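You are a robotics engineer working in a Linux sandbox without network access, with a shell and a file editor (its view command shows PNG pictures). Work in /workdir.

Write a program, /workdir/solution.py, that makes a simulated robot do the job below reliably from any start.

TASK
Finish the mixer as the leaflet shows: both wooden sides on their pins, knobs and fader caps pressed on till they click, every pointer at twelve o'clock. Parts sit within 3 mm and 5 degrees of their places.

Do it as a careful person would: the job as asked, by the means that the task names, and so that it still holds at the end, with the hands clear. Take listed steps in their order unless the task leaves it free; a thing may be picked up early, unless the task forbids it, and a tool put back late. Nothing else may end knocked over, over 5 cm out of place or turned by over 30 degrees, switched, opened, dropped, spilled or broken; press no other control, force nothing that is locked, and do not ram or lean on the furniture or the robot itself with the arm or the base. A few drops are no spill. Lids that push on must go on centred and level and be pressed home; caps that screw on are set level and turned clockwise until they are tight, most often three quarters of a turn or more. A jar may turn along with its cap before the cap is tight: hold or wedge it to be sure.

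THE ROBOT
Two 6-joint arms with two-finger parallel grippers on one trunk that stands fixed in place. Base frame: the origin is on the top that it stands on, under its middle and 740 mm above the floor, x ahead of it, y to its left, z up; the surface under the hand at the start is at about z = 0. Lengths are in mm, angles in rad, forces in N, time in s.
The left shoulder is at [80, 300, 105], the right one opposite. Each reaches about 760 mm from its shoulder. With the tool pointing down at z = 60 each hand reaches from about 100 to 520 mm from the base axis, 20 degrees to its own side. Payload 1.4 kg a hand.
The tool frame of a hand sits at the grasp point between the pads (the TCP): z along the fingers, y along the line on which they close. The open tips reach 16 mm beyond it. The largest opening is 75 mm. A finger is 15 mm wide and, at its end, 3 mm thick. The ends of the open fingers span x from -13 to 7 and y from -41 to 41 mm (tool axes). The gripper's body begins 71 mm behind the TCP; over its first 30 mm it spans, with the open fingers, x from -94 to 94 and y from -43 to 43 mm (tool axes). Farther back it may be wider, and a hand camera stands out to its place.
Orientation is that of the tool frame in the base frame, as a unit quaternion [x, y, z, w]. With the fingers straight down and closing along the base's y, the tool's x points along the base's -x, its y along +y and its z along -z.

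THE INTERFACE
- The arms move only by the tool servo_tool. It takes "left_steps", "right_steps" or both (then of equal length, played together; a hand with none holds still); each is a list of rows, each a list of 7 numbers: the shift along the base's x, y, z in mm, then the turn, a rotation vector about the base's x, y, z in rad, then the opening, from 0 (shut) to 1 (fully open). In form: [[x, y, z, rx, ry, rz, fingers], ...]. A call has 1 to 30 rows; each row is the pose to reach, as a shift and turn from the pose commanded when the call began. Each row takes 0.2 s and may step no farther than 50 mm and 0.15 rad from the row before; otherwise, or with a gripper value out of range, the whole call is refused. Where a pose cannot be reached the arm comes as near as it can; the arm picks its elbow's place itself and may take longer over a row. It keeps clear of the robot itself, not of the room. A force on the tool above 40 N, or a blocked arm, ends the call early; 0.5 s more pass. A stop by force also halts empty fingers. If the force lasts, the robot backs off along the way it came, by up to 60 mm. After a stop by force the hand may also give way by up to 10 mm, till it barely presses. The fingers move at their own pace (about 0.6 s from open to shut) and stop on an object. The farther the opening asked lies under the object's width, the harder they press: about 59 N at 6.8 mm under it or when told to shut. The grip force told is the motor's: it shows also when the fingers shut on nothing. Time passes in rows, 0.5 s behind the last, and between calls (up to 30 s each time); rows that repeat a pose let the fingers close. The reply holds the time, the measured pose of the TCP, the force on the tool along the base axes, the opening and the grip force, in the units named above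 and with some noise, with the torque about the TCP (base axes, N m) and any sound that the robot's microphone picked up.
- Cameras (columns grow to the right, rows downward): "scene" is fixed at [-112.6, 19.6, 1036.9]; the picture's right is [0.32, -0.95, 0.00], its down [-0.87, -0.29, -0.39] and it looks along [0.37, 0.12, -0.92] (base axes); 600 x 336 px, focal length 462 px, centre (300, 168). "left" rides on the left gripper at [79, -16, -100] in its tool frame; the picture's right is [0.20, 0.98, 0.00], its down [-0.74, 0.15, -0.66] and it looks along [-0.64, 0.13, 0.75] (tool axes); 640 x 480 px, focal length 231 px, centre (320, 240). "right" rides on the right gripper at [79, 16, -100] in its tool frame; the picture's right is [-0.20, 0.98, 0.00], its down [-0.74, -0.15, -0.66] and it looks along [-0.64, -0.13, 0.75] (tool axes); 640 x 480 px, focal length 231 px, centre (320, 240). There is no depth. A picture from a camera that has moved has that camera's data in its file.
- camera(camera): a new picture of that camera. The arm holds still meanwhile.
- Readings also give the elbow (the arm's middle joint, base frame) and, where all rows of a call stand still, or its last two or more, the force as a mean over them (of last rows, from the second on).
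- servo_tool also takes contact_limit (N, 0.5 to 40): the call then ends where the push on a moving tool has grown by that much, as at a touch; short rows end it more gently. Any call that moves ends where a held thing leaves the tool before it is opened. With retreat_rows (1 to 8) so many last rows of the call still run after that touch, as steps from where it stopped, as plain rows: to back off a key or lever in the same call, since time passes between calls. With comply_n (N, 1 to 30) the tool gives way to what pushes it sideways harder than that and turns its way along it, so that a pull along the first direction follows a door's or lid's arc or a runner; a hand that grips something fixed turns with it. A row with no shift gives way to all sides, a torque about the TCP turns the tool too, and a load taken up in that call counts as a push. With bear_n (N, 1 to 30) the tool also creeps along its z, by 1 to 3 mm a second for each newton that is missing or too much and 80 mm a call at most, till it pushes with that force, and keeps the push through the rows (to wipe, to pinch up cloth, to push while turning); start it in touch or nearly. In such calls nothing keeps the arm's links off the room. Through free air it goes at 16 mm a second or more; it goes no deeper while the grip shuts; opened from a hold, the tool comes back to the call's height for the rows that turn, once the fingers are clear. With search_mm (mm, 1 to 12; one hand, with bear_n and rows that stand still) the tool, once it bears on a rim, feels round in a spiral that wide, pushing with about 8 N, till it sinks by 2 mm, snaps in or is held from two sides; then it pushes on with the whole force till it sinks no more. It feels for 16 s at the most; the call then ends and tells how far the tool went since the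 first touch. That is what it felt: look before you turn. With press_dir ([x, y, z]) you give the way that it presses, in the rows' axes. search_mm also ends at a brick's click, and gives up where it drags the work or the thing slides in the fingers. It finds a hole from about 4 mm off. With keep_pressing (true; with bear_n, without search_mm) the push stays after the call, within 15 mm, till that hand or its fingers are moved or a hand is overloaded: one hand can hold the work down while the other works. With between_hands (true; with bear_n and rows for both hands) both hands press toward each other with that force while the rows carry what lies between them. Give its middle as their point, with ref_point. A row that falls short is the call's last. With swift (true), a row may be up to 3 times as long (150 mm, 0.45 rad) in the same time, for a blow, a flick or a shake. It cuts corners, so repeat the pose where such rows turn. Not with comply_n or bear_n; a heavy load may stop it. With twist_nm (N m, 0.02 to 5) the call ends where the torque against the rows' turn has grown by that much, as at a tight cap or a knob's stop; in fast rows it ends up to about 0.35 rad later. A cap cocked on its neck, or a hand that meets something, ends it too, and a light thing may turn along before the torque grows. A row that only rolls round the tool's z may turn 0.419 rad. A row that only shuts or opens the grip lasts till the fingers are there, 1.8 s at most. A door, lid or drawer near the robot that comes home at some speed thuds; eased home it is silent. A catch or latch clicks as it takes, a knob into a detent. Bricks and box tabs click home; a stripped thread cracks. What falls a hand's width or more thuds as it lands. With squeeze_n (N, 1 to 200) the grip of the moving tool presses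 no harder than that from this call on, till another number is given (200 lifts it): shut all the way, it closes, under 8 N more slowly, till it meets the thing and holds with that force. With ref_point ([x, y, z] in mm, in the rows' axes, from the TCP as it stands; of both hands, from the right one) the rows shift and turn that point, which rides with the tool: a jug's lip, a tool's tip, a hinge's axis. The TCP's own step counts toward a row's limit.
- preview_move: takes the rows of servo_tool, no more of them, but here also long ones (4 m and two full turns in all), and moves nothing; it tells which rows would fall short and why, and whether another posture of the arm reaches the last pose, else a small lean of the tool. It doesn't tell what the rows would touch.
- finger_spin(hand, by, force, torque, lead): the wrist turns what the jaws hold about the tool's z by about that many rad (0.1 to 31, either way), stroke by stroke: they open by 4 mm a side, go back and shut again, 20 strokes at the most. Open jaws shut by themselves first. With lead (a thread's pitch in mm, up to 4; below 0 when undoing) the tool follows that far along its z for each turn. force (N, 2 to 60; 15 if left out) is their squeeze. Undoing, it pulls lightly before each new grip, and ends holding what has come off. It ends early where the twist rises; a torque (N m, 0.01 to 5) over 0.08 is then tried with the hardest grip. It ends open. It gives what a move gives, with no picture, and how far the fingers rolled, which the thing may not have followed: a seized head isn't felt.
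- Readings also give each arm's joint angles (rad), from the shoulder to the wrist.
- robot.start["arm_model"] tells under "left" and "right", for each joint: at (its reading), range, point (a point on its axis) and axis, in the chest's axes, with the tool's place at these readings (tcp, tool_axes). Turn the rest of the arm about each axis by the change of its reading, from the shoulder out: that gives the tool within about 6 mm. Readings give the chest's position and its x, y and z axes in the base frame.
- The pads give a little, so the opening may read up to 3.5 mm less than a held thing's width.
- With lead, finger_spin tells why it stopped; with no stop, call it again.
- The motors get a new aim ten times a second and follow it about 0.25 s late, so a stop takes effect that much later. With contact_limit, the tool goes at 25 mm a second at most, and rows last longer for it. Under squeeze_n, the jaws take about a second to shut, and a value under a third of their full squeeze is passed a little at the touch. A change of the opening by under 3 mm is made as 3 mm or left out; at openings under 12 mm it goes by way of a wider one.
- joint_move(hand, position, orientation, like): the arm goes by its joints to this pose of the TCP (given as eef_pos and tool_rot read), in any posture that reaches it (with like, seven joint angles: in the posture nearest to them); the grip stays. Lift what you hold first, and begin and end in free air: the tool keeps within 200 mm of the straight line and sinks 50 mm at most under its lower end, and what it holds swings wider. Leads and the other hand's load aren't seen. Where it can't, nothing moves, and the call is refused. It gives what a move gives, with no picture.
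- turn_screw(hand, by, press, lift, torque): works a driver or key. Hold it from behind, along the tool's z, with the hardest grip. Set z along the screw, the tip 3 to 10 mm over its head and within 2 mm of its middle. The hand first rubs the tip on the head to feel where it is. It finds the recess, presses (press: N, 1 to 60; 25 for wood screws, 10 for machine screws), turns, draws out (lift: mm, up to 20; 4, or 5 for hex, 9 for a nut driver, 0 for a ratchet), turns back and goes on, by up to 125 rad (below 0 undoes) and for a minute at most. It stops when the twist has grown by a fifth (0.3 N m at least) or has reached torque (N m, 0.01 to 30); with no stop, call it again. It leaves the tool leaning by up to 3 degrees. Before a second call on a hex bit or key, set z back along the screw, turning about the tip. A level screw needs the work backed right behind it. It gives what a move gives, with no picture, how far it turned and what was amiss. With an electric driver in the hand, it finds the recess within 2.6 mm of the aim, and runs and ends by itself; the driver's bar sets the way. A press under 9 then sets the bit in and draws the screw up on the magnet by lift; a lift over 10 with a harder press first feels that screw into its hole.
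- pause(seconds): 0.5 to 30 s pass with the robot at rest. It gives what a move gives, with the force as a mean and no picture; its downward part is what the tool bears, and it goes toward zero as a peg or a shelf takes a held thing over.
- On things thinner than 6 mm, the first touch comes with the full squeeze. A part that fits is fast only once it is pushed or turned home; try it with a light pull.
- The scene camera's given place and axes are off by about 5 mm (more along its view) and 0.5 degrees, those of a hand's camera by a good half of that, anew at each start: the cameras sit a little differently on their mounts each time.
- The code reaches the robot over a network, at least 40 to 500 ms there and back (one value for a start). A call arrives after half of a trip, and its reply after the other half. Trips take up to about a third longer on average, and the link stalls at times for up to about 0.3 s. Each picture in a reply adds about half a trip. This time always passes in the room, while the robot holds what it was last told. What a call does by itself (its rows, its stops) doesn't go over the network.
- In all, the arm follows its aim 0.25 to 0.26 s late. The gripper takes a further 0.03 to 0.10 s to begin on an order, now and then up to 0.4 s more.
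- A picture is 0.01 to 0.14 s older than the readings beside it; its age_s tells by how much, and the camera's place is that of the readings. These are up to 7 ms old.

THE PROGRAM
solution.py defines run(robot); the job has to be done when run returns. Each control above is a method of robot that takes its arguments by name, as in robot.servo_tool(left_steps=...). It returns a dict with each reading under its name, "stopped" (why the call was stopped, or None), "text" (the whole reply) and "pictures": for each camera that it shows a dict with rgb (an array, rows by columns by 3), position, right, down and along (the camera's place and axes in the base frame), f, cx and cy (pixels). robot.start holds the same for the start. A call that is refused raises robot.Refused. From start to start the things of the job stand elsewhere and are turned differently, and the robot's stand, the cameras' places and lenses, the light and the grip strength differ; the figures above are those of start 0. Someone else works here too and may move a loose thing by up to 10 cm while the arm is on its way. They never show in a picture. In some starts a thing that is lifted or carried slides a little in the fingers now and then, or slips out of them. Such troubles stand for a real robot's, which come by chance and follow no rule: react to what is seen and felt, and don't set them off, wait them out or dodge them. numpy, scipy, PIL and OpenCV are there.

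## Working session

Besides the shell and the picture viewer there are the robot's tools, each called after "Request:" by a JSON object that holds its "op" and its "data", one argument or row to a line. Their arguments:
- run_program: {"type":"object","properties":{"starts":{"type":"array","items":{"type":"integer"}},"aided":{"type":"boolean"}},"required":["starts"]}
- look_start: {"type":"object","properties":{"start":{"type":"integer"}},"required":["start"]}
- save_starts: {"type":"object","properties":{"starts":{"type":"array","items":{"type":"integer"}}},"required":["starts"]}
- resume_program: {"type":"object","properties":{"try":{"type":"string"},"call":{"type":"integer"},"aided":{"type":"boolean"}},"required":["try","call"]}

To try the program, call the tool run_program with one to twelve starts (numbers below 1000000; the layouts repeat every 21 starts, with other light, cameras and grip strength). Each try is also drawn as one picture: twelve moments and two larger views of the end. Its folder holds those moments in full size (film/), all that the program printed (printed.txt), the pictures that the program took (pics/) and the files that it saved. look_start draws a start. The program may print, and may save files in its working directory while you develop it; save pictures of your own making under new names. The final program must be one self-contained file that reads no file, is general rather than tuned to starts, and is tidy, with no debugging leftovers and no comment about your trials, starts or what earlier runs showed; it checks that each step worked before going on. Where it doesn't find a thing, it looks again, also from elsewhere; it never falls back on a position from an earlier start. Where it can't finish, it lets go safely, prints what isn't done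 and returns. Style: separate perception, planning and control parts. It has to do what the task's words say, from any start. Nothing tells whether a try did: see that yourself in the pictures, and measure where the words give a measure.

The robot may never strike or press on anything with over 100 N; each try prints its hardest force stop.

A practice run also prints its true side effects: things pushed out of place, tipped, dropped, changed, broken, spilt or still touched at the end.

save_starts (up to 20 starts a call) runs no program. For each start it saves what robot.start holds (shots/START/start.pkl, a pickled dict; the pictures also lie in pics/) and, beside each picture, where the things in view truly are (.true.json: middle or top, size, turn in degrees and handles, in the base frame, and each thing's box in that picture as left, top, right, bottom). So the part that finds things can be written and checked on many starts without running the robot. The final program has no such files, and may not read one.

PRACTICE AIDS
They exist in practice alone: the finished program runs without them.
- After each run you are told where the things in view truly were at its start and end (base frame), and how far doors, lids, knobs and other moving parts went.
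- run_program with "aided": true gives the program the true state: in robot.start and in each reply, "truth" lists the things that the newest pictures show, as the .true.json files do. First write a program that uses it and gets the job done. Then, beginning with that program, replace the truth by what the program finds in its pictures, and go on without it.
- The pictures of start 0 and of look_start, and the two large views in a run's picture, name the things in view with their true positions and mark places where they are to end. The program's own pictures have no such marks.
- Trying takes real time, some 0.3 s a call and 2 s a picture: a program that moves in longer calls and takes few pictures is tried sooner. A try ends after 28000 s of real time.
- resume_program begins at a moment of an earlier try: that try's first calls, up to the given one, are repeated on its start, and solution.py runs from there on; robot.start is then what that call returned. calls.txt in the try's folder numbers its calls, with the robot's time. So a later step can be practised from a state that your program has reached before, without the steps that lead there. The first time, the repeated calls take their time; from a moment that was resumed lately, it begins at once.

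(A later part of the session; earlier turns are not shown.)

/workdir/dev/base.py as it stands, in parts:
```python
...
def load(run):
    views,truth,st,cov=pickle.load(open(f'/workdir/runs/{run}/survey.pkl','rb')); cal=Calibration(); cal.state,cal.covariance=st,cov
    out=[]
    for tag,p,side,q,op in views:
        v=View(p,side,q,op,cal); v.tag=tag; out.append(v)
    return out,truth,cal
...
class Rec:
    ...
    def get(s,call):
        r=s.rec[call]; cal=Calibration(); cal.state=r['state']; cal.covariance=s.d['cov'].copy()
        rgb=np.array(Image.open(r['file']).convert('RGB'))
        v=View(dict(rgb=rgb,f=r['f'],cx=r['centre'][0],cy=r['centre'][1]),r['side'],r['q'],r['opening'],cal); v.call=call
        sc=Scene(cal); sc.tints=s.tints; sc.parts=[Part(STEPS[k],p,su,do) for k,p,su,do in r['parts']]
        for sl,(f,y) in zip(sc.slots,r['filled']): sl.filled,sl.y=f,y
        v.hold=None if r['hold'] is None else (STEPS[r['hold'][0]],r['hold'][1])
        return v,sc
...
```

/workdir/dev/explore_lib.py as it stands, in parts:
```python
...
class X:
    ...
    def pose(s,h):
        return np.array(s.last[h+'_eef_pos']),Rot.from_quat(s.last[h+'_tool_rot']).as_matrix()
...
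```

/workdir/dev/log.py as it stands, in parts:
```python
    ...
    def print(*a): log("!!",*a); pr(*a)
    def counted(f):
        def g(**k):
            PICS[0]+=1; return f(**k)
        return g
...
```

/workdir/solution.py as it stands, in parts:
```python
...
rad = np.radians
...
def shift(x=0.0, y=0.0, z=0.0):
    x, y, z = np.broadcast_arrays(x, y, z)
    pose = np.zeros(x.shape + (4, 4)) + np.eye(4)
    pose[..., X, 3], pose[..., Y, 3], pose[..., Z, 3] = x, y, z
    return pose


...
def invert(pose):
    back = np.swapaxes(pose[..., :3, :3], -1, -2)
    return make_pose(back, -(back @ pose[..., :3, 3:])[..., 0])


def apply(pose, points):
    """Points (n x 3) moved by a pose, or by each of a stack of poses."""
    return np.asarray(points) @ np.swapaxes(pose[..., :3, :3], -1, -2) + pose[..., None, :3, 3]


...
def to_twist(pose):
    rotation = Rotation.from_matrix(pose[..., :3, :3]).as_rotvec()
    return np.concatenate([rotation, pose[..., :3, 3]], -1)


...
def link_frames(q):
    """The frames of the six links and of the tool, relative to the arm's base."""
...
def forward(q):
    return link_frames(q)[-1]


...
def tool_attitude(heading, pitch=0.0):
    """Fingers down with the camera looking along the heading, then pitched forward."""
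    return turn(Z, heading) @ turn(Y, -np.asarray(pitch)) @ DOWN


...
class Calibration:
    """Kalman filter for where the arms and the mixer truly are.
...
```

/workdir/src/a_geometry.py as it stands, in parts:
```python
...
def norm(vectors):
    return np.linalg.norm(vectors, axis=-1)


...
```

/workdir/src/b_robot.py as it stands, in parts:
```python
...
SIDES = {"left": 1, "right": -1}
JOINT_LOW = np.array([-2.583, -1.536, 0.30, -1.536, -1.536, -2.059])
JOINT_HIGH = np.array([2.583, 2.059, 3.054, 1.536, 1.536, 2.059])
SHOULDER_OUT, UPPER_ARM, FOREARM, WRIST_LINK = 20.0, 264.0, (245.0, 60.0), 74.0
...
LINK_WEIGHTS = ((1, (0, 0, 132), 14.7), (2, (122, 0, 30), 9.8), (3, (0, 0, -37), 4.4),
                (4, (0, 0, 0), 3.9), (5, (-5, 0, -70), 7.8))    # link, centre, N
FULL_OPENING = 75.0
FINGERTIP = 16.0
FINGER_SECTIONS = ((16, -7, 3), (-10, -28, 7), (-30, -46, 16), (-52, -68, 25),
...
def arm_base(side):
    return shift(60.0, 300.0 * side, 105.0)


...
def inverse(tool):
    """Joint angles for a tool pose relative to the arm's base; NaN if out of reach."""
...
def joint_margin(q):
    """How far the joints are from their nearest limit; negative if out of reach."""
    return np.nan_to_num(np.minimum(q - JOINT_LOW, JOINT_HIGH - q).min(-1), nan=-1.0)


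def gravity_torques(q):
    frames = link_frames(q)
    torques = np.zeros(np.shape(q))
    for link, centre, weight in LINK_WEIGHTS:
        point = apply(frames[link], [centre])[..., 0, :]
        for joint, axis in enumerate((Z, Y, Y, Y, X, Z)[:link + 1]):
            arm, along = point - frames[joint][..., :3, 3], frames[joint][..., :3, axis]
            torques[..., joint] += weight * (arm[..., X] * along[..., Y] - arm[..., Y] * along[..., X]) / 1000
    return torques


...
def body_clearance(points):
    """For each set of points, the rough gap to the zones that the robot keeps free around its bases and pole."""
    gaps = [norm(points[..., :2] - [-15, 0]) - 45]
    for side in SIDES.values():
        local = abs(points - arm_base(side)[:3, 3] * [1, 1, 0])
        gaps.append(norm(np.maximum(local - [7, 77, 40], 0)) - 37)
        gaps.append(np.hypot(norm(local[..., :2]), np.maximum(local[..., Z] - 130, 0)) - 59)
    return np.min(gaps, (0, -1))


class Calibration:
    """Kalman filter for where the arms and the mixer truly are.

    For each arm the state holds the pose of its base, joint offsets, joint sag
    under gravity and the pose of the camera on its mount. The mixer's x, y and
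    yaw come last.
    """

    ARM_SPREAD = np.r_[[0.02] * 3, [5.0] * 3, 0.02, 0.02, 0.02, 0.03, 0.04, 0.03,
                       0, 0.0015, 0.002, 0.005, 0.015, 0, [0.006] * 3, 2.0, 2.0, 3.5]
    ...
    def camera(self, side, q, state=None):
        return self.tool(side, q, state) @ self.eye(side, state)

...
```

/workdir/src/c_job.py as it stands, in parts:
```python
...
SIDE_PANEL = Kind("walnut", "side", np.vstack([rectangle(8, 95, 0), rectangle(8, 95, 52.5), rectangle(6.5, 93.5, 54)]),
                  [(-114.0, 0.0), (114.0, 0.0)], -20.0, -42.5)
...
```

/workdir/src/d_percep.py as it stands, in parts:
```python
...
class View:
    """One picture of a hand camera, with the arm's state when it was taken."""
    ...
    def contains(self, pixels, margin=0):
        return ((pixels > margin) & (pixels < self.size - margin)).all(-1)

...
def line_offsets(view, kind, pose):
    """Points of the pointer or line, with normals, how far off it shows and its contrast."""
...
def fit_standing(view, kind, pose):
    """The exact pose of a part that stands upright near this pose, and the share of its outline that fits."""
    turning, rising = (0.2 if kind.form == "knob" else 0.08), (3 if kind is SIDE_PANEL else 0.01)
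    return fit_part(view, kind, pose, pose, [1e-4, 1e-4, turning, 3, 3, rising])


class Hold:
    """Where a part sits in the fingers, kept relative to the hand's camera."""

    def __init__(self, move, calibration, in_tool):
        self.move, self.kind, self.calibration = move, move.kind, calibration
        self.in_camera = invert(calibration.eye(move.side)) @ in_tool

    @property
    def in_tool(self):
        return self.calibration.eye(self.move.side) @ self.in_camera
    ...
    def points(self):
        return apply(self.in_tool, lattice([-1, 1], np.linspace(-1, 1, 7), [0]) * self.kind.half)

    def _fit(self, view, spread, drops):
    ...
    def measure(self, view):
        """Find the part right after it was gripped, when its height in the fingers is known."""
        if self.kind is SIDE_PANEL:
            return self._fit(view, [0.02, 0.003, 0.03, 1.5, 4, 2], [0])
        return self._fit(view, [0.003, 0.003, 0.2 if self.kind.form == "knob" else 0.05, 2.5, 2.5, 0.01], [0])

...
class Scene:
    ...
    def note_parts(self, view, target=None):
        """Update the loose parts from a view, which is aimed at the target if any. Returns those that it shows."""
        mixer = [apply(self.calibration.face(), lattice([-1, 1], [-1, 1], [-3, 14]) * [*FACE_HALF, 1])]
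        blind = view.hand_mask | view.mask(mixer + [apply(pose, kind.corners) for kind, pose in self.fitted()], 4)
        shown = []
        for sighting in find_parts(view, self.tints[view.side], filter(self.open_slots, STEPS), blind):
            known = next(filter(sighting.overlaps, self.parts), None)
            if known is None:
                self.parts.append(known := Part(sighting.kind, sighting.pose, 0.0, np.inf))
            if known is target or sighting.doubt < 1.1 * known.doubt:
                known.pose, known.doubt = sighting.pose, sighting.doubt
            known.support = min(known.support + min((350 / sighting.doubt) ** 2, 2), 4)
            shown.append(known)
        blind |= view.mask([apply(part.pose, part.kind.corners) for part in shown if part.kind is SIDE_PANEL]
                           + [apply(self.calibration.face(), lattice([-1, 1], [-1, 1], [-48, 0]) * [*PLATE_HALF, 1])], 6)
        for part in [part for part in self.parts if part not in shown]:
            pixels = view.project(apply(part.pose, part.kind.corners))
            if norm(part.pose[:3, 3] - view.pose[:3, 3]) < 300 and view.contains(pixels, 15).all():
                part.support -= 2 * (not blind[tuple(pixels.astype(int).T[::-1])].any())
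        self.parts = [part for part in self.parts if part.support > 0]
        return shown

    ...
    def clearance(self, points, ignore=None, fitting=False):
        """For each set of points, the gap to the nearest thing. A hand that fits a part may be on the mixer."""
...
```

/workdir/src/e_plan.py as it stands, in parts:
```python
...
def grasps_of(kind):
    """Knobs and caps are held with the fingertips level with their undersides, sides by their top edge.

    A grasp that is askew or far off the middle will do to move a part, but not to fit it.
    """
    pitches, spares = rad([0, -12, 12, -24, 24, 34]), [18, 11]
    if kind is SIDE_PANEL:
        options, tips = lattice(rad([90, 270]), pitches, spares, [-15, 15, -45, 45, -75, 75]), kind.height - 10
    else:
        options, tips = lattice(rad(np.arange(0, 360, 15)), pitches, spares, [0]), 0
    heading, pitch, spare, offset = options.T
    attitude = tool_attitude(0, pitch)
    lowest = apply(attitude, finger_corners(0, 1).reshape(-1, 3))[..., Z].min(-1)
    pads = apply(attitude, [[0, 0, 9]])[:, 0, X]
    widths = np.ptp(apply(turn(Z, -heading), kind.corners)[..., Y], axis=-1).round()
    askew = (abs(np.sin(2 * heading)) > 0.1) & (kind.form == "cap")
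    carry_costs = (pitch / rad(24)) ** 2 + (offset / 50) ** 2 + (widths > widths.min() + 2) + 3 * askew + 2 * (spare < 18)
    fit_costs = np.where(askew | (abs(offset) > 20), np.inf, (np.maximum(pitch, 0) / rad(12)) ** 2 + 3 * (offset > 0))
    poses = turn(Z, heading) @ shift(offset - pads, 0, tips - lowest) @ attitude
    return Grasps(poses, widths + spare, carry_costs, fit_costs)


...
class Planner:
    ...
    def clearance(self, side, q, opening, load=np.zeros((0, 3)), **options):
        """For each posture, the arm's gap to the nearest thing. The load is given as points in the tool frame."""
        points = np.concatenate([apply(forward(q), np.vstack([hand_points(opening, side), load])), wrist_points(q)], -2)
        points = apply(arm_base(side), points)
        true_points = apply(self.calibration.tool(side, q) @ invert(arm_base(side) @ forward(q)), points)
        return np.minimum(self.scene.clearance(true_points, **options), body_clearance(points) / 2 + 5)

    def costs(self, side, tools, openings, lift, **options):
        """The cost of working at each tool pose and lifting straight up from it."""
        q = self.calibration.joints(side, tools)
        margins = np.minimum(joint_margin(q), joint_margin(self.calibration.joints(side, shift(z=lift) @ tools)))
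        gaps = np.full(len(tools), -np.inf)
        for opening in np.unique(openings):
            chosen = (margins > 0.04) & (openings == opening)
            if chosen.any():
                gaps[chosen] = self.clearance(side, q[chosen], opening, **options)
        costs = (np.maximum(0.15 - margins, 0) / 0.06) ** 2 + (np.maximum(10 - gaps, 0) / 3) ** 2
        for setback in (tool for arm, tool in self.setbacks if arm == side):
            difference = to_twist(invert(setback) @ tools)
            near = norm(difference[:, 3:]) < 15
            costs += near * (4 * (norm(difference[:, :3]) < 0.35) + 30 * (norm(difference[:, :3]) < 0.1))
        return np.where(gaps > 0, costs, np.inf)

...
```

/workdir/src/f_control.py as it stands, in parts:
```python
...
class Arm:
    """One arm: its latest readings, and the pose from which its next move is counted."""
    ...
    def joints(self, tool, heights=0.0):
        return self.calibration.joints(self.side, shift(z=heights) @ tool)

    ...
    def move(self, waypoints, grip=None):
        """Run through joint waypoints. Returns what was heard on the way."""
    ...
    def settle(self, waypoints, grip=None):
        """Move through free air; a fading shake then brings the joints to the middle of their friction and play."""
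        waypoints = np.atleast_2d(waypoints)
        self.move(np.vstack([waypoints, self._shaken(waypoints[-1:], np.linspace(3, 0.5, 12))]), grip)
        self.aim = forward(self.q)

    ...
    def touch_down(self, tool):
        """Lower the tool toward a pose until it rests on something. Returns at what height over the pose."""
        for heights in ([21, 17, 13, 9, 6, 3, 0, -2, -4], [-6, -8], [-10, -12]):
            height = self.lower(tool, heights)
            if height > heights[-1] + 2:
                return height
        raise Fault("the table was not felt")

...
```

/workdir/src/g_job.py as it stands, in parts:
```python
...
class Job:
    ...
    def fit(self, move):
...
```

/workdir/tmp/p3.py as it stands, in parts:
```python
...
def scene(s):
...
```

View /workdir/tmp/a.png

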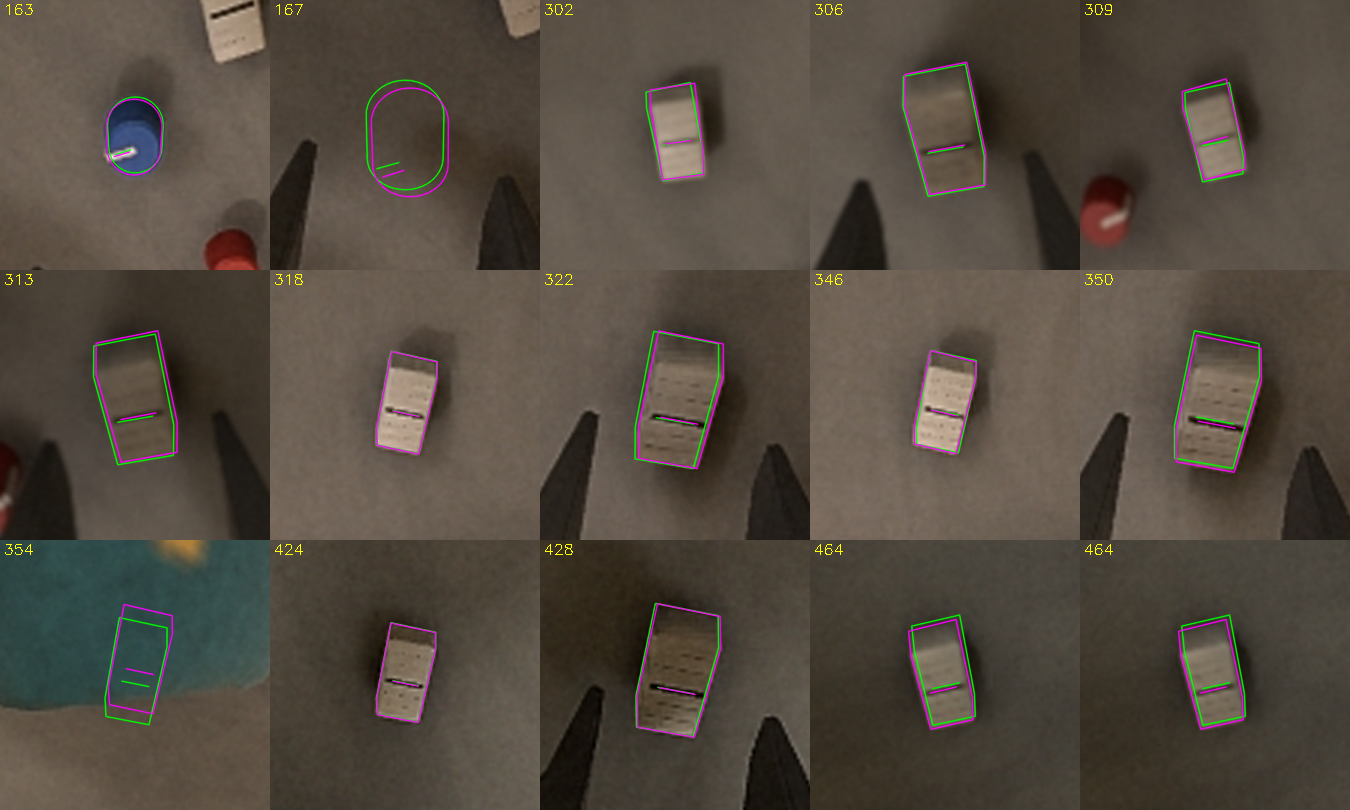

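```bash
cd /workdir; python3 - <<'E'
import pickle,numpy as np
L=pickle.load(open('tmp/layouts.pkl','rb'))
for s in (0,):
    for t in L[s]: print(t['name'],np.round(t['centre']),t.get('size'))
E
cat tmp/k10.py | head -40; head -c 600 runs/017_start0/calls.txt
```

```text
mixer [351.  87.  31.] [245.0, 190.0, 61.0]
walnut side panel [294. 243.  27.] [16.0, 190.0, 54.0]
walnut side panel [197. -29.  27.] [16.0, 190.0, 54.0]
red mixer knob [276. 321.   9.] [17.0, 17.0, 18.0]
red mixer knob [ 265. -239.    9.] [17.0, 17.0, 18.0]
red mixer knob [419. 375.   9.] [17.0, 17.0, 18.0]
red mixer knob [ 124. -181.    9.] [17.0, 17.0, 18.0]
blue mixer knob [339. 361.   9.] [17.0, 17.0, 18.0]
blue mixer knob [462. -94.   9.] [17.0, 17.0, 18.0]
blue mixer knob [ 332. -238.    9.] [17.0, 17.0, 18.0]
blue mixer knob [371. 314.   9.] [17.0, 17.0, 18.0]
yellow mixer knob [ 276. -102.    9.] [23.0, 23.0, 18.0]
white fader cap [185. 433.   7.] [14.0, 24.0, 14.0]
white fader cap [ 392. -222.    7.] [14.0, 24.0, 14.0]
white fader cap [167. 240.   7.] [14.0, 24.0, 14.0]
white fader cap [ 403. -101.    7.] [14.0, 24.0, 14.0]
green fader cap [468. 273.   7.] [14.0, 24.0, 14.0]
exec(open('/workdir/dev/base.py').read())
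import re
from scipy.optimize import least_squares
D=[]
for run in ('017_start0','017_start13'):
    R=Rec(run)
    for l in open(f'runs/{run}/log.txt'):
        if ' press 13' in l:
            c=int(l[:3]); n=[float(x) for x in re.findall(r'-?\d+\.?\d*',l[l.index('['):])]; r=R.rec[max(k for k in R.rec if k<c)]
            q=inverse(shift(z=-21.5)@forward(r['q'])); D.append((q,np.array(n)))
def jac(q):
    F=link_frames(q); p=F[-1][:3,3]; A=np.array([F[j][:3,a] for j,a in enumerate((Z,Y,Y,Y,X,Z))]); P=np.array([F[j][:3,3] for j in range(6)])
    return np.cross(A,p-P).T,A.T,F
def pred(K,q,kr):
    Jv,Jw,F=jac(q); fr=np.array(F); depth=3+13*(norm(fr[1:3,:2,3]-fr[-1,:2,3])**2).sum()/85e3
    d=inverse(shift(z=-depth)@F[-1])-q
    A=np.block([[np.diag(K)+kr*Jw.T@Jw,-Jv.T],[Jv,np.zeros((3,3))]]); x=np.linalg.solve(A,np.r_[K*d,0,0,1.])
    return np.degrees(F[-1][:3,:3].T@Jw@x[:6]),x[6:]
def res(p):
    K=np.exp(p[[0,1,1,2,3,3]])*1e3
    return np.concatenate([np.r_[(t[:2]-n[:2])/.5,(f-n[6:])/2] for q,n in D for t,f in [pred(K,q,np.exp(p[4])*1e3)]])
s=least_squares(res,np.log([80,80,10,10,2.]),loss='soft_l1'); print(np.exp(s.x),np.sqrt(np.mean(s.fun**2)))
K=np.exp(s.x[[0,1,1,2,3,3]])*1e3
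for q,n in D:
    t,f=pred(K,q,np.exp(s.x[4])*1e3); print(t.round(1),n[:3],f.round(1),n[6:])
print()
def run(name,Kf,p0):
    def res(p):
        K,kr=Kf(np.exp(p)*1e3)
        return np.concatenate([np.r_[(t[:2]-n[:2])/.5,(f-n[6:])/2] for q,n in D for t,f in [pred(K,q,kr)]])
    s=least_squares(res,np.log(p0),loss='soft_l1'); r=s.fun.reshape(-1,5); print(name,np.exp(s.x),np.sqrt((r**2).mean(0))*[.5,.5,2,2,2])
run('K4=10',lambda p:(np.array([p[0],p[1],p[1],10e3,p[2],p[2]]),p[3]),[80,80,10,2.])
run('K4=K5',lambda p:(np.array([p[0],p[1],p[1],p[2],p[2],p[2]]),p[3]),[80,80,10,2.])
run('K2,K3 free',lambda p:(np.array([p[0],p[1],p[2],p[3],p[4],p[4]]),p[5]),[80,80,80,10,10,2.])
run('K2,K3 free,K4=10',lambda p:(np.array([p[0],p[1],p[2],10e3,10e3,10e3]),p[3]),[80,80,80,2.])
1 3.4 s servo_tool
2 6.8 s servo_tool
3 10.7 s servo_tool
4 10.8 s camera
5 14.8 s servo_tool
6 14.8 s camera
7 18.8 s servo_tool
8 18.9 s camera
9 22.9 s servo_tool
10 23.0 s camera
11 27.0 s servo_tool
12 27.0 s camera
13 31.0 s servo_tool
14 31.1 s camera
15 35.1 s servo_tool
16 35.1 s camera
17 39.3 s servo_tool
18 39.3 s camera
19 43.5 s servo_tool
20 43.6 s camera
21 47.8 s servo_tool
22 47.9 s camera
23 52.1 s servo_tool
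24 52.2 s camera
25 56.4 s servo_tool
26 56.4 s camera
27 60.6 s servo_tool
28 60.7 s camera
29 62.1 s servo_tool
30 66.1 s servo_tool
31 66.1 s camera
32 70.1 s servo_
```

```bash
cd /workdir; cat > tmp/x18.py <<'E'

log=lambda *a:None
tw=lambda p:(to_twist(p)*[57.3,57.3,57.3,1,1,1]).round(1)+0
np.set_printoptions(precision=2,suppress=True,linewidth=170)
def jac(q,point):
    F=link_frames(q); p=apply(F[-1],[point])[0]; A=np.array([F[j][:3,a] for j,a in enumerate((Z,Y,Y,Y,X,Z))]); P=np.array([F[j][:3,3] for j in range(6)])
    return np.cross(A,p-P),A
def run(robot):
    cal=Calibration(); arm=Arm(robot,"left",cal)
    for heading,pitch in ((0,0),(0,-24),(90,-20),(0,24)):
        tool=shift(275,420,0)@tool_attitude(rad(heading),rad(pitch))@shift(z=-16)
        arm.settle(arm.joints(tool,[70,25]),0)
        try: h=arm.touch_down(tool)
        except Fault as e: print(e); continue
        q0=arm.q.copy(); print("pitch",heading,pitch,h,q0)
        arm.move([q0]*2); w0=np.r_[arm.reply["left_wrist_force"],arm.reply["left_torque"]]
        for K4 in (40,20,10):
            K=np.array([80,80,80,K4,10,10])*1e3
            dq=jac(q0,[0,0,16])[0]@[0,0,-13]/K
            try: arm.move(q0+np.r_[np.linspace(0,1,7)[1:],1,1][:,None]*dq)
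            except Fault as e: print(e); break
            w=np.r_[arm.reply["left_wrist_force"],arm.reply["left_torque"]]
            Jv,Jw=jac(arm.q,[0,0,0]); tau=-(Jv@w[:3]/1000+Jw@w[3:])
            e=q0+dq-arm.q
            print(K4,"tw",tw(invert(forward(q0))@forward(arm.q)),"w",w,"\n    e",e*1000,"tau",tau,"K",(tau/e).round())
            arm.move(q0+np.r_[np.linspace(1,0,5)[1:],0][:,None]*dq)
        arm.move(arm.joints(tool,[10,70]))
E
cat src/[abc]_*.py src/f_control.py tmp/x18.py > solution.py; python3 -c "import solution"
```

```text
(no output)
```

Request:
{"op": "run_program", "data": {
  "starts": [0],
  "aided": true
}}

```text
start 0: the program ran to its end; ended at 87 s after 42 calls; force stops 0; side effects: none; picture: runs/018_start0/film.png
truly, at the start (base frame, mm): mixer middle [351.0, 87.0, 31.0], turned -89.0 degrees; walnut side panel middle [294.0, 243.0, 27.0], turned -90.0 degrees; walnut side panel middle [197.0, -29.0, 27.0], turned -175.0 degrees; red mixer knob middle [276.0, 321.0, 9.0], turned 143.0 degrees; red mixer knob middle [265.0, -239.0, 9.0], turned 38.0 degrees; red mixer knob middle [419.0, 375.0, 9.0], turned 169.0 degrees; red mixer knob middle [124.0, -181.0, 9.0], turned 9.0 degrees; blue mixer knob middle [339.0, 361.0, 9.0], turned -157.0 degrees; blue mixer knob middle [462.0, -94.0, 9.0], turned -134.0 degrees; blue mixer knob middle [332.0, -238.0, 9.0], turned 19.0 degrees; blue mixer knob middle [371.0, 314.0, 9.0], turned 164.0 degrees; yellow mixer knob middle [276.0, -102.0, 9.0], turned -39.0 degrees; white fader cap middle [185.0, 433.0, 7.0], turned 145.0 degrees; white fader cap middle [392.0, -222.0, 7.0], turned 157.0 degrees; white fader cap middle [167.0, 240.0, 7.0], turned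 -101.0 degrees; white fader cap middle [403.0, -101.0, 7.0], turned 80.0 degrees
truly, at the end (base frame, mm): mixer middle [351.0, 87.0, 31.0], turned -89.0 degrees; walnut side panel middle [294.0, 243.0, 27.0], turned -90.0 degrees; walnut side panel middle [197.0, -29.0, 27.0], turned -175.0 degrees; red mixer knob middle [276.0, 321.0, 9.0], turned 143.0 degrees; red mixer knob middle [265.0, -239.0, 9.0], turned 38.0 degrees; red mixer knob middle [419.0, 375.0, 9.0], turned 169.0 degrees; red mixer knob middle [124.0, -181.0, 9.0], turned 9.0 degrees; blue mixer knob middle [339.0, 361.0, 9.0], turned -157.0 degrees; blue mixer knob middle [462.0, -94.0, 9.0], turned -134.0 degrees; blue mixer knob middle [332.0, -238.0, 9.0], turned 19.0 degrees; blue mixer knob middle [371.0, 314.0, 9.0], turned 164.0 degrees; yellow mixer knob middle [276.0, -102.0, 9.0], turned -39.0 degrees; white fader cap middle [392.0, -222.0, 7.0], turned 157.0 degrees; white fader cap middle [167.0, 240.0, 7.0], turned -101.0 degrees; white fader cap middle [403.0, -101.0, 7.0], turned 80.0 degrees; green fader cap middle [468.0, 273.0, 7.0], turned -122.0 degrees
.02  0.25 -0.08  0.02] K [-94.  70. 108. -25.   4. -70.]
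20 tw [ 0.2 -0.2 -0.1  0.1 -0.4  0.4] w [ 1.8   1.3  11.2   0.    0.07 -0.03] 
    e [ -1.93  38.05  28.   -22.59 -18.69   0.97] tau [-0.04  2.66  2.81  0.03 -0.29  0.09] K [ 18.  70. 101.  -1.  16.  88.]
10 tw [ 0.2 -0.2 -0.1  0.  -0.2  0.5] w [ 1.5   0.7  13.    0.01  0.09  0.01] 
    e [ -2.55  37.19  28.56 -47.29 -18.7    0.59] tau [ 0.02  3.01  2.96 -0.18 -0.27  0.02] K [ -7.  81. 103.   4.  15.  32.]
pitch 0 -24 7.183272677718426 [ 0.35  0.52  1.74  1.27  0.14 -0.32]
40 tw [ 0.5 -0.2 -0.1 -0.6 -1.1  0.2] w [ 0.  -0.1  9.   0.1 -0.1  0. ] 
    e [ -1.31  35.44  16.66 -43.83 -38.63  -0.27] tau [ 0.02  2.21  1.01 -1.03 -0.34 -0.04] K [-17.  62.  61.  24.   9. 163.]
20 tw [ 0.4 -0.5 -0.2 -1.7 -0.3  0.7] w [-1.7   0.    7.3   0.06 -0.03 -0.01] 
    e [ -2.94  35.79  15.52 -80.44 -38.86   0.32] tau [-0.2   1.61  0.29 -1.2  -0.37 -0.01] K [ 67.  45.  18.  15.   9. -42.]
10 tw [ 0.3 -0.6 -0.2 -2.3  0.4  0.8] w [-0.3  -1.   11.6   0.08  0.01 -0.04] 
    e [  -3.39   35.58   15.9  -164.54  -41.03    0.74] tau [ 0.23  2.67  1.   -1.57 -0.34 -0.04] K [-67.  75.  63.  10.   8. -49.]
pitch 90 -20 4.064918067425502 [ 0.81  0.34  1.98  1.07 -0.24  0.73]
40 tw [-0.4 -0.3 -0.1 -1.4  1.1  0.4] w [ 0.3   0.4   9.4   0.1  -0.07 -0.01] 
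    e [ -0.98  34.18  21.44 -28.58  82.7   -0.76] tau [-0.04  2.24  1.54 -0.59  0.59  0.02] K [ 39.  66.  72.  21.   7. -23.]
20 tw [-0.4 -0.5 -0.1 -2.1  1.1  0.5] w [ 0.4   0.3  10.1   0.06 -0.08  0.01] 
    e [ -1.52  34.23  21.37 -56.19  80.57  -2.22] tau [-0.02  2.38  1.62 -0.67  0.7  -0.  ] K [15. 70. 76. 12.  9.  1.]
10 tw [-0.1 -0.8 -0.1 -3.   0.5  0.5] w [-0.9   0.1  11.7   0.04  0.01  0.02] 
    e [  -2.36   35.7    20.32 -109.34   80.85   -1.37] tau [-0.16  2.58  1.42 -1.1   0.61  0.01] K [67. 72. 70. 10.  8. -9.]
pitch 0 24 -0.9167273222817105 [ 0.58 -0.21  2.48  0.52 -0.22 -0.55]
40 tw [ 0.   0.   0.   0.7 -0.3  0.2] w [-3.3   0.1  14.1   0.   -0.11 -0.04] 
    e [-0.37 37.6  43.12 18.47 21.73  0.72] tau [-0.38  2.94  3.04  0.14 -0.05  0.04] K [1024.   78.   70.    7.   -2.   60.]
20 tw [ 0.2  0.2 -0.1  1.1  0.2  0.2] w [-0.9  -0.1  12.8  -0.01  0.01  0.01] 
    e [-3.94 32.87 47.21 31.77 23.92  3.27] tau [-0.1   2.73  3.22  0.41  0.11 -0.02] K [25. 83. 68. 13.  5. -5.]
10 tw [ 0.2  0.2  0.1  1.1 -0.5  0. ] w [ 1.   -0.6  12.3  -0.03 -0.05  0.04] 
    e [-1.27 36.5  45.1  67.19 23.35  3.67] tau [ 0.2   2.77  3.58  0.74  0.38 -0.07] K [-161.   76.   79.   11.   16.  -20.]
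```

```bash
cd /workdir; python3 - <<'E'
def sub(f,*pairs):
    s=open(f).read()
    for a,b in pairs:
        assert s.count(a)==1,(f,a,s.count(a))
        s=s.replace(a,b)
    open(f,'w').write(s)
import inspect
open('dev/sub.py','w').write('''def sub(f,*pairs):
    f='/workdir/src/'+f; s=open(f).read()
    for a,b in pairs:
        assert s.count(a)==1,(f,a,s.count(a))
        s=s.replace(a,b)
    open(f,'w').write(s)
''')
sub('src/b_robot.py',
('''def gravity_torques(q):
    frames = link_frames(q)
    torques = np.zeros(np.shape(q))
    for link, centre, weight in LINK_WEIGHTS:''','''def gravity_torques(q, weights=LINK_WEIGHTS):
    frames = link_frames(q)
    torques = np.zeros(np.shape(q))
    for link, centre, weight in weights:'''),
('''FULL_OPENING = 75.0
''','''JOINT_STIFFNESS = np.array([80, 80, 80, 10, 10, 10])           # N m per rad
POLE = np.array([-15.0, 0.0])
FULL_OPENING = 75.0
'''),
('''    gaps = [norm(points[..., :2] - [-15, 0]) - 45]
''','''    gaps = [norm(points[..., :2] - POLE) - 45]
'''),
('''class Calibration:
''','''def pole_clearance(side, q):
    """For each posture, how much nearer the robot lets forearm and wrist come to its pole."""
    spine = apply(arm_base(side) @ link_frames(q)[2], np.linspace(0, [FOREARM[0], 0, FOREARM[1]], 7))
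    return norm(spine[..., :2] - POLE).min(-1) - 108


class Calibration:
'''))
sub('src/e_plan.py',
('''        return np.minimum(self.scene.clearance(true_points, **options), body_clearance(points) / 2 + 5)''',
'''        own = np.minimum(body_clearance(points), pole_clearance(side, q))
        return np.minimum(self.scene.clearance(true_points, **options), own / 2 + 5)'''),
('''            near = norm(difference[:, 3:]) < 15
            costs += near * (4 * (norm(difference[:, :3]) < 0.35) + 30 * (norm(difference[:, :3]) < 0.1))''',
'''            angles = norm(difference[:, :3])
            costs += (norm(difference[:, 3:]) < 18) * (2 + 5 * (angles < 0.35) + 30 * (angles < 0.1))'''),
("(np.maximum(pitch, 0) / rad(12)) ** 2 + 3 * (offset > 0))","(np.maximum(pitch, 0) / rad(10)) ** 2 + 3 * (offset > 0))"))
sub('src/d_percep.py',
('''class Hold:
''','''def recognise(view, kind, pose):
    """The exact pose of a part that stands within a few mm of this pose, or None.

    This goes by outline and marking, so it also works in the hand's deep shadow.
    """
    fits = [fit_standing(view, kind, pose @ shift(x, y)) for x, y in ((0, 0), (0, 5), (0, -5), (4, 0), (-4, 0))]
    if kind is not SIDE_PANEL:
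        fits = [fit for fit in fits if np.median(line_offsets(view, kind, fit[0])[3]) > 14]
    best = max((share for _, share in fits), default=0)
    log("  recognise", np.round([f[1] for f in fits], 2))  #DBG
    return next((pose for pose, share in fits if share > max(best - 0.08, 0.4)), None)


class Hold:
'''),
("return self._fit(view, [0.003, 0.003, 0.2 if self.kind.form == \"knob\" else 0.05, 2.5, 2.5, 0.01], [0])",
 "return self._fit(view, [0.003, 0.003, 0.05, 2.5, 2.5, 0.01], [0])"),
('''            if norm(part.pose[:3, 3] - view.pose[:3, 3]) < 300 and view.contains(pixels, 15).all():
                part.support -= 2 * (not blind[tuple(pixels.astype(int).T[::-1])].any())
''','''            near = norm(part.pose[:3, 3] - view.pose[:3, 3]) < 300 and view.contains(pixels, 15).all()
            if near and part is not target and not blind[tuple(pixels.astype(int).T[::-1])].any():
                part.support -= 2 * (part.kind is SIDE_PANEL or recognise(view, part.kind, part.pose) is None)
'''))
E
cat > src/f_control.py <<'E'


# =============================================================================
# Control
# =============================================================================

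class Fault(Exception):
    """A step did not go as planned."""


class Arm:
    """One arm: its latest readings, and the pose from which its next move is counted."""

    ROW_SHIFT, ROW_TURN, ROWS_PER_CALL = 46.0, 0.14, 22
    FRICTION_BAND = np.array([7, 13, -11, 8, -9, 8]) * 1e-3

    def __init__(self, robot, name, calibration):
        self.robot, self.name, self.side, self.calibration = robot, name, SIDES[name], calibration
        self.clicked = False        # whether a part has clicked home, and not come off again since
        self._read(robot.start)
        self.aim, self.grip = forward(self.q), self.opening

    def _read(self, reply):
        a = reply[f"{self.name}_joint angles"]
        tool = forward([-self.side * a[0], a[1], a[3], a[4], self.side * (a[5] - np.pi / 2), self.side * a[6]])
        tool[:3, 3] = np.array(reply[f"{self.name}_eef_pos"]) - arm_base(self.side)[:3, 3]
        self.q = inverse(tool)
        self.opening = reply[f"{self.name}_opening"]
        heard = reply.get("heard") or ""
        if "snap" in heard or "pop" in heard:
            self.clicked = heard.rfind("snap") > heard.rfind("pop")
        self.reply = reply  #DBG

    @property
    def tool(self):
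        return self.calibration.tool(self.side, self.q)

    def joints(self, tool, heights=0.0):
        return self.calibration.joints(self.side, shift(z=heights) @ tool)

    def _poses(self, waypoints):
        """Tool poses through the waypoints, by straight lines in joint space, one for each row."""
        if joint_margin(waypoints).min() < -0.02:
            raise Fault("a pose is out of reach")
        last, poses = inverse(self.aim), []
        for q in np.clip(waypoints, JOINT_LOW + 0.01, JOINT_HIGH - 0.01):
            for count in itertools.count(1):
                line = forward(np.linspace(last, q, count + 1))
                steps = to_twist(invert(line[:-1]) @ line[1:])
                if norm(steps[:, :3]).max() < self.ROW_TURN and norm(steps[:, 3:]).max() < self.ROW_SHIFT:
                    break
            last = q
            poses += list(line[1:])
        return np.array(poses)

    def _rows(self, poses):
        turns = Rotation.from_matrix(poses[:, :3, :3] @ self.aim[:3, :3].T).as_rotvec()
        rows = np.c_[poses[:, :3, 3] - self.aim[:3, 3], turns, np.full(len(poses), self.grip / FULL_OPENING)]
        return {f"{self.name}_steps": rows.tolist()}

    def can_reach(self, waypoints):
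        """Whether the robot itself agrees to go there, and to shake at the last two waypoints."""
        shaken = self._shaken(np.repeat(waypoints[-2:], 2, 0), np.array([3, 3, 1.5, 1.5]))
        rows = self._rows(self._poses(np.vstack([waypoints[:-1], shaken]))[-self.ROWS_PER_CALL:])
        return self.robot.preview_move(**rows)["text"].startswith("every row is in reach")

    def move(self, waypoints, grip=None):
        """Run through joint waypoints."""
        self.grip = self.grip if grip is None else min(grip, FULL_OPENING)
        poses = self._poses(np.atleast_2d(waypoints))
        for chunk in np.split(poses, range(len(poses) - self.ROWS_PER_CALL, 0, -self.ROWS_PER_CALL)[::-1]):
            try:
                reply = self.robot.servo_tool(**self._rows(chunk))
            except self.robot.Refused as refusal:
                raise Fault(str(refusal))
            self._read(reply)
            self.aim = chunk[-1]
            if reply.get("heard") or reply["stopped"]: log("  heard", reply.get("heard"), "stopped", reply["stopped"])  #DBG
            if reply["stopped"] or "out of reach" in reply["text"]:
                log("  text", self.q.round(2).tolist(), self.opening, remarks(reply))  #DBG
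                self.aim = forward(self.q)
                raise Fault(reply["stopped"] or "the arm fell short")

    def set_grip(self, opening):
        self.move([inverse(self.aim)] * 2, opening)

    def _shaken(self, path, strengths):
        """A joint path with a to-and-fro on top that keeps the joints from sticking."""
        if joint_margin(path).min() < 0:
            raise Fault("a pose is out of reach")
        shaken = path + ((-1.0) ** np.arange(len(strengths)) * strengths)[:, None] * self.FRICTION_BAND
        return np.vstack([np.clip(shaken, JOINT_LOW, JOINT_HIGH), path[-1]])

    def settle(self, waypoints, grip=None):
        """Move through free air; a fading shake then brings the joints to the middle of their friction and play."""
        waypoints = np.atleast_2d(waypoints)
        self.move(np.vstack([waypoints, self._shaken(waypoints[-1:], np.linspace(3, 0.5, 12))]), grip)
        self.aim = forward(self.q)

    def lower(self, tool, heights):
        """Shake the tool down through these heights over a pose. Returns the height that it got to."""
        strengths = np.r_[2.2, 1.8, np.full(len(heights), 1.3)][:len(heights)]
        self.move(self._shaken(self.joints(tool, np.r_[heights, [heights[-1]] * 3]), np.r_[strengths, 1.2, 0.9, 0.6]))
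        return self.tool[Z, 3] - tool[Z, 3]

    def touch_down(self, tool):
        """Lower the tool toward a pose until it rests on something. Returns at what height over the pose."""
        for heights in ([21, 17, 13, 9, 6, 3, 0, -2, -4], [-6, -8], [-10, -12]):
            height = self.lower(tool, heights)
            if height > heights[-1] + 2:
                return height
        raise Fault("the table was not felt")

    def press(self, tool, point, force):
        """Push straight down with a point of the tool frame, then ease off.

        The joints are soft, so each is aimed past its place by as much as its share of the push bends it.
        """
        q = self.joints(tool, -2.0)
        pushing = np.clip(q + gravity_torques(q, [(-1, point, force)]) / JOINT_STIFFNESS, JOINT_LOW, JOINT_HIGH)
        self.move(np.vstack([np.linspace(inverse(self.aim), pushing, 9)[1:], pushing]))
        log("  press", force, self.clicked, tw(invert(tool) @ self.tool), self.reply[self.name + "_wrist_force"])  #DBG
        self.move(np.linspace(pushing, 0.9 * self.q + 0.1 * pushing, 6)[1:])
        log("  eased", tw(invert(tool) @ self.tool))  #DBG

    def look(self):
        picture = self.robot.camera(camera=self.name)["pictures"][self.name]
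        return View(picture, self.side, self.q, self.opening, self.calibration)
E
sed -i 's/gravity_torques(q, \[(-1, point, force)\])/gravity_torques(q, [(6, point, force)])/' src/f_control.py
cat >> dev/log.py <<'E'
def remarks(reply): return " | ".join(l for l in reply["text"].split("\n") if not l.startswith(("left_","right_","clock","chest")))[:300]
E
cat tmp/p3.py
```

```text
exec(open('/workdir/dev/base.py').read())
L=pickle.load(open('tmp/layouts.pkl','rb')); SC=pickle.load(open('tmp/scenes.pkl','rb'))
def scene(s):
    cal=Calibration(); sc=Scene(cal); m=L[s][0]; cal.set_mixer(shift(*m['centre'])@turn(Z,rad(m['yaw'])))
    for t in L[s]:
        for k in STEPS:
            if t['name'].split()[0]==k.colour and t['name'].split()[-1] in ('knob','cap','panel'): sc.parts.append(Part(k,shift(*t['centre'][:2])@turn(Z,rad(t['yaw'])),4,200))
    g=lattice(np.arange(0,200,3),np.arange(-210,210,3)); P=np.c_[g[:,0]+505,g[:,1]+m['centre'][1]-15,25+g[:,0]*1.25]
    for p in sc.parts: P=P[solid_distance(P*[1,1,0],p.pose,p.kind.half)>25]
    sc.map_clutter(P)
    for sl,y in zip(sc.slots[-5:],[-30,-55,-40,-62,-36]): sl.y=y
    return cal,sc
if __name__=='__main__':
  for s in map(int,sys.argv[1:]):
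    cal,sc=scene(s); pl=Planner(sc); pl.sides=[sd for sd in (1,-1) if len(pl.calibration_postures(sd))]; t0=time.time(); out=[]; side=1; q=parked(1); vias=0; worst=99
    for k in STEPS:
        for n in range(12):
            if not sc.candidates(k): break
            mv=pl.next_move(sc.candidates(k),sc.open_slots(k),side)
            if mv is None: out.append(f'FAIL({k.name} {[p.pose[:2,3].round().tolist() for p in sc.candidates(k)]})'); break
            if mv.side!=side: q=parked(mv.side)
            side=mv.side; pitch=round(np.degrees(np.arcsin(-mv.grasp[Z,X])))
            out.append(f"{k.colour[0]}{'L' if side>0 else 'R'}{'*' if mv.place is not None else ''}{mv.cost:.0f}"+(f'/{pitch}' if pitch else ''))
            a=pl.above(side,mv.part.pose@mv.grasp,CARRY_HEIGHT,mv.opening)
            goal=mv.place if mv.place is not None else cal.face()@shift(mv.slot.x,mv.slot.y,k.seat)@turn(Z,mv.flip)
            b=pl.above(side,goal@mv.grasp,CARRY_HEIGHT-goal[Z,3],20); assert min(joint_margin(a),joint_margin(b))>0.02
            load=apply(invert(mv.grasp),lattice([-1,1],np.linspace(-1,1,5),[0])*k.half)
            r1=pl.route(side,q,a,mv.opening); sc.parts.remove(mv.part); r2=pl.route(side,a,b,16,load); vias+=len(r1)+len(r2)-2
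            for st,r,ld in ((q,r1,load[:0]),(a,r2,load)):
                Q=np.vstack([np.linspace(x,y,20) for x,y in zip([st]+r,r)]); g=pl.clearance(side,Q,20,ld); worst=min(worst,g.min()); g.min()<5 and print("  tight",k.name,len(r),len(ld),g[::3].round(),st,r[-1])
            q=b
            if mv.place is None: mv.slot.filled=True
            else: mv.part.pose=mv.place; sc.parts.append(mv.part)
    print(s,pl.sides,f"{time.time()-t0:.0f}s vias {vias} gap {worst:.0f}:"," ".join(o for o in out if "*" in o or "FAIL" in o or float(o[2:].split("/")[0])>4),flush=True)
```

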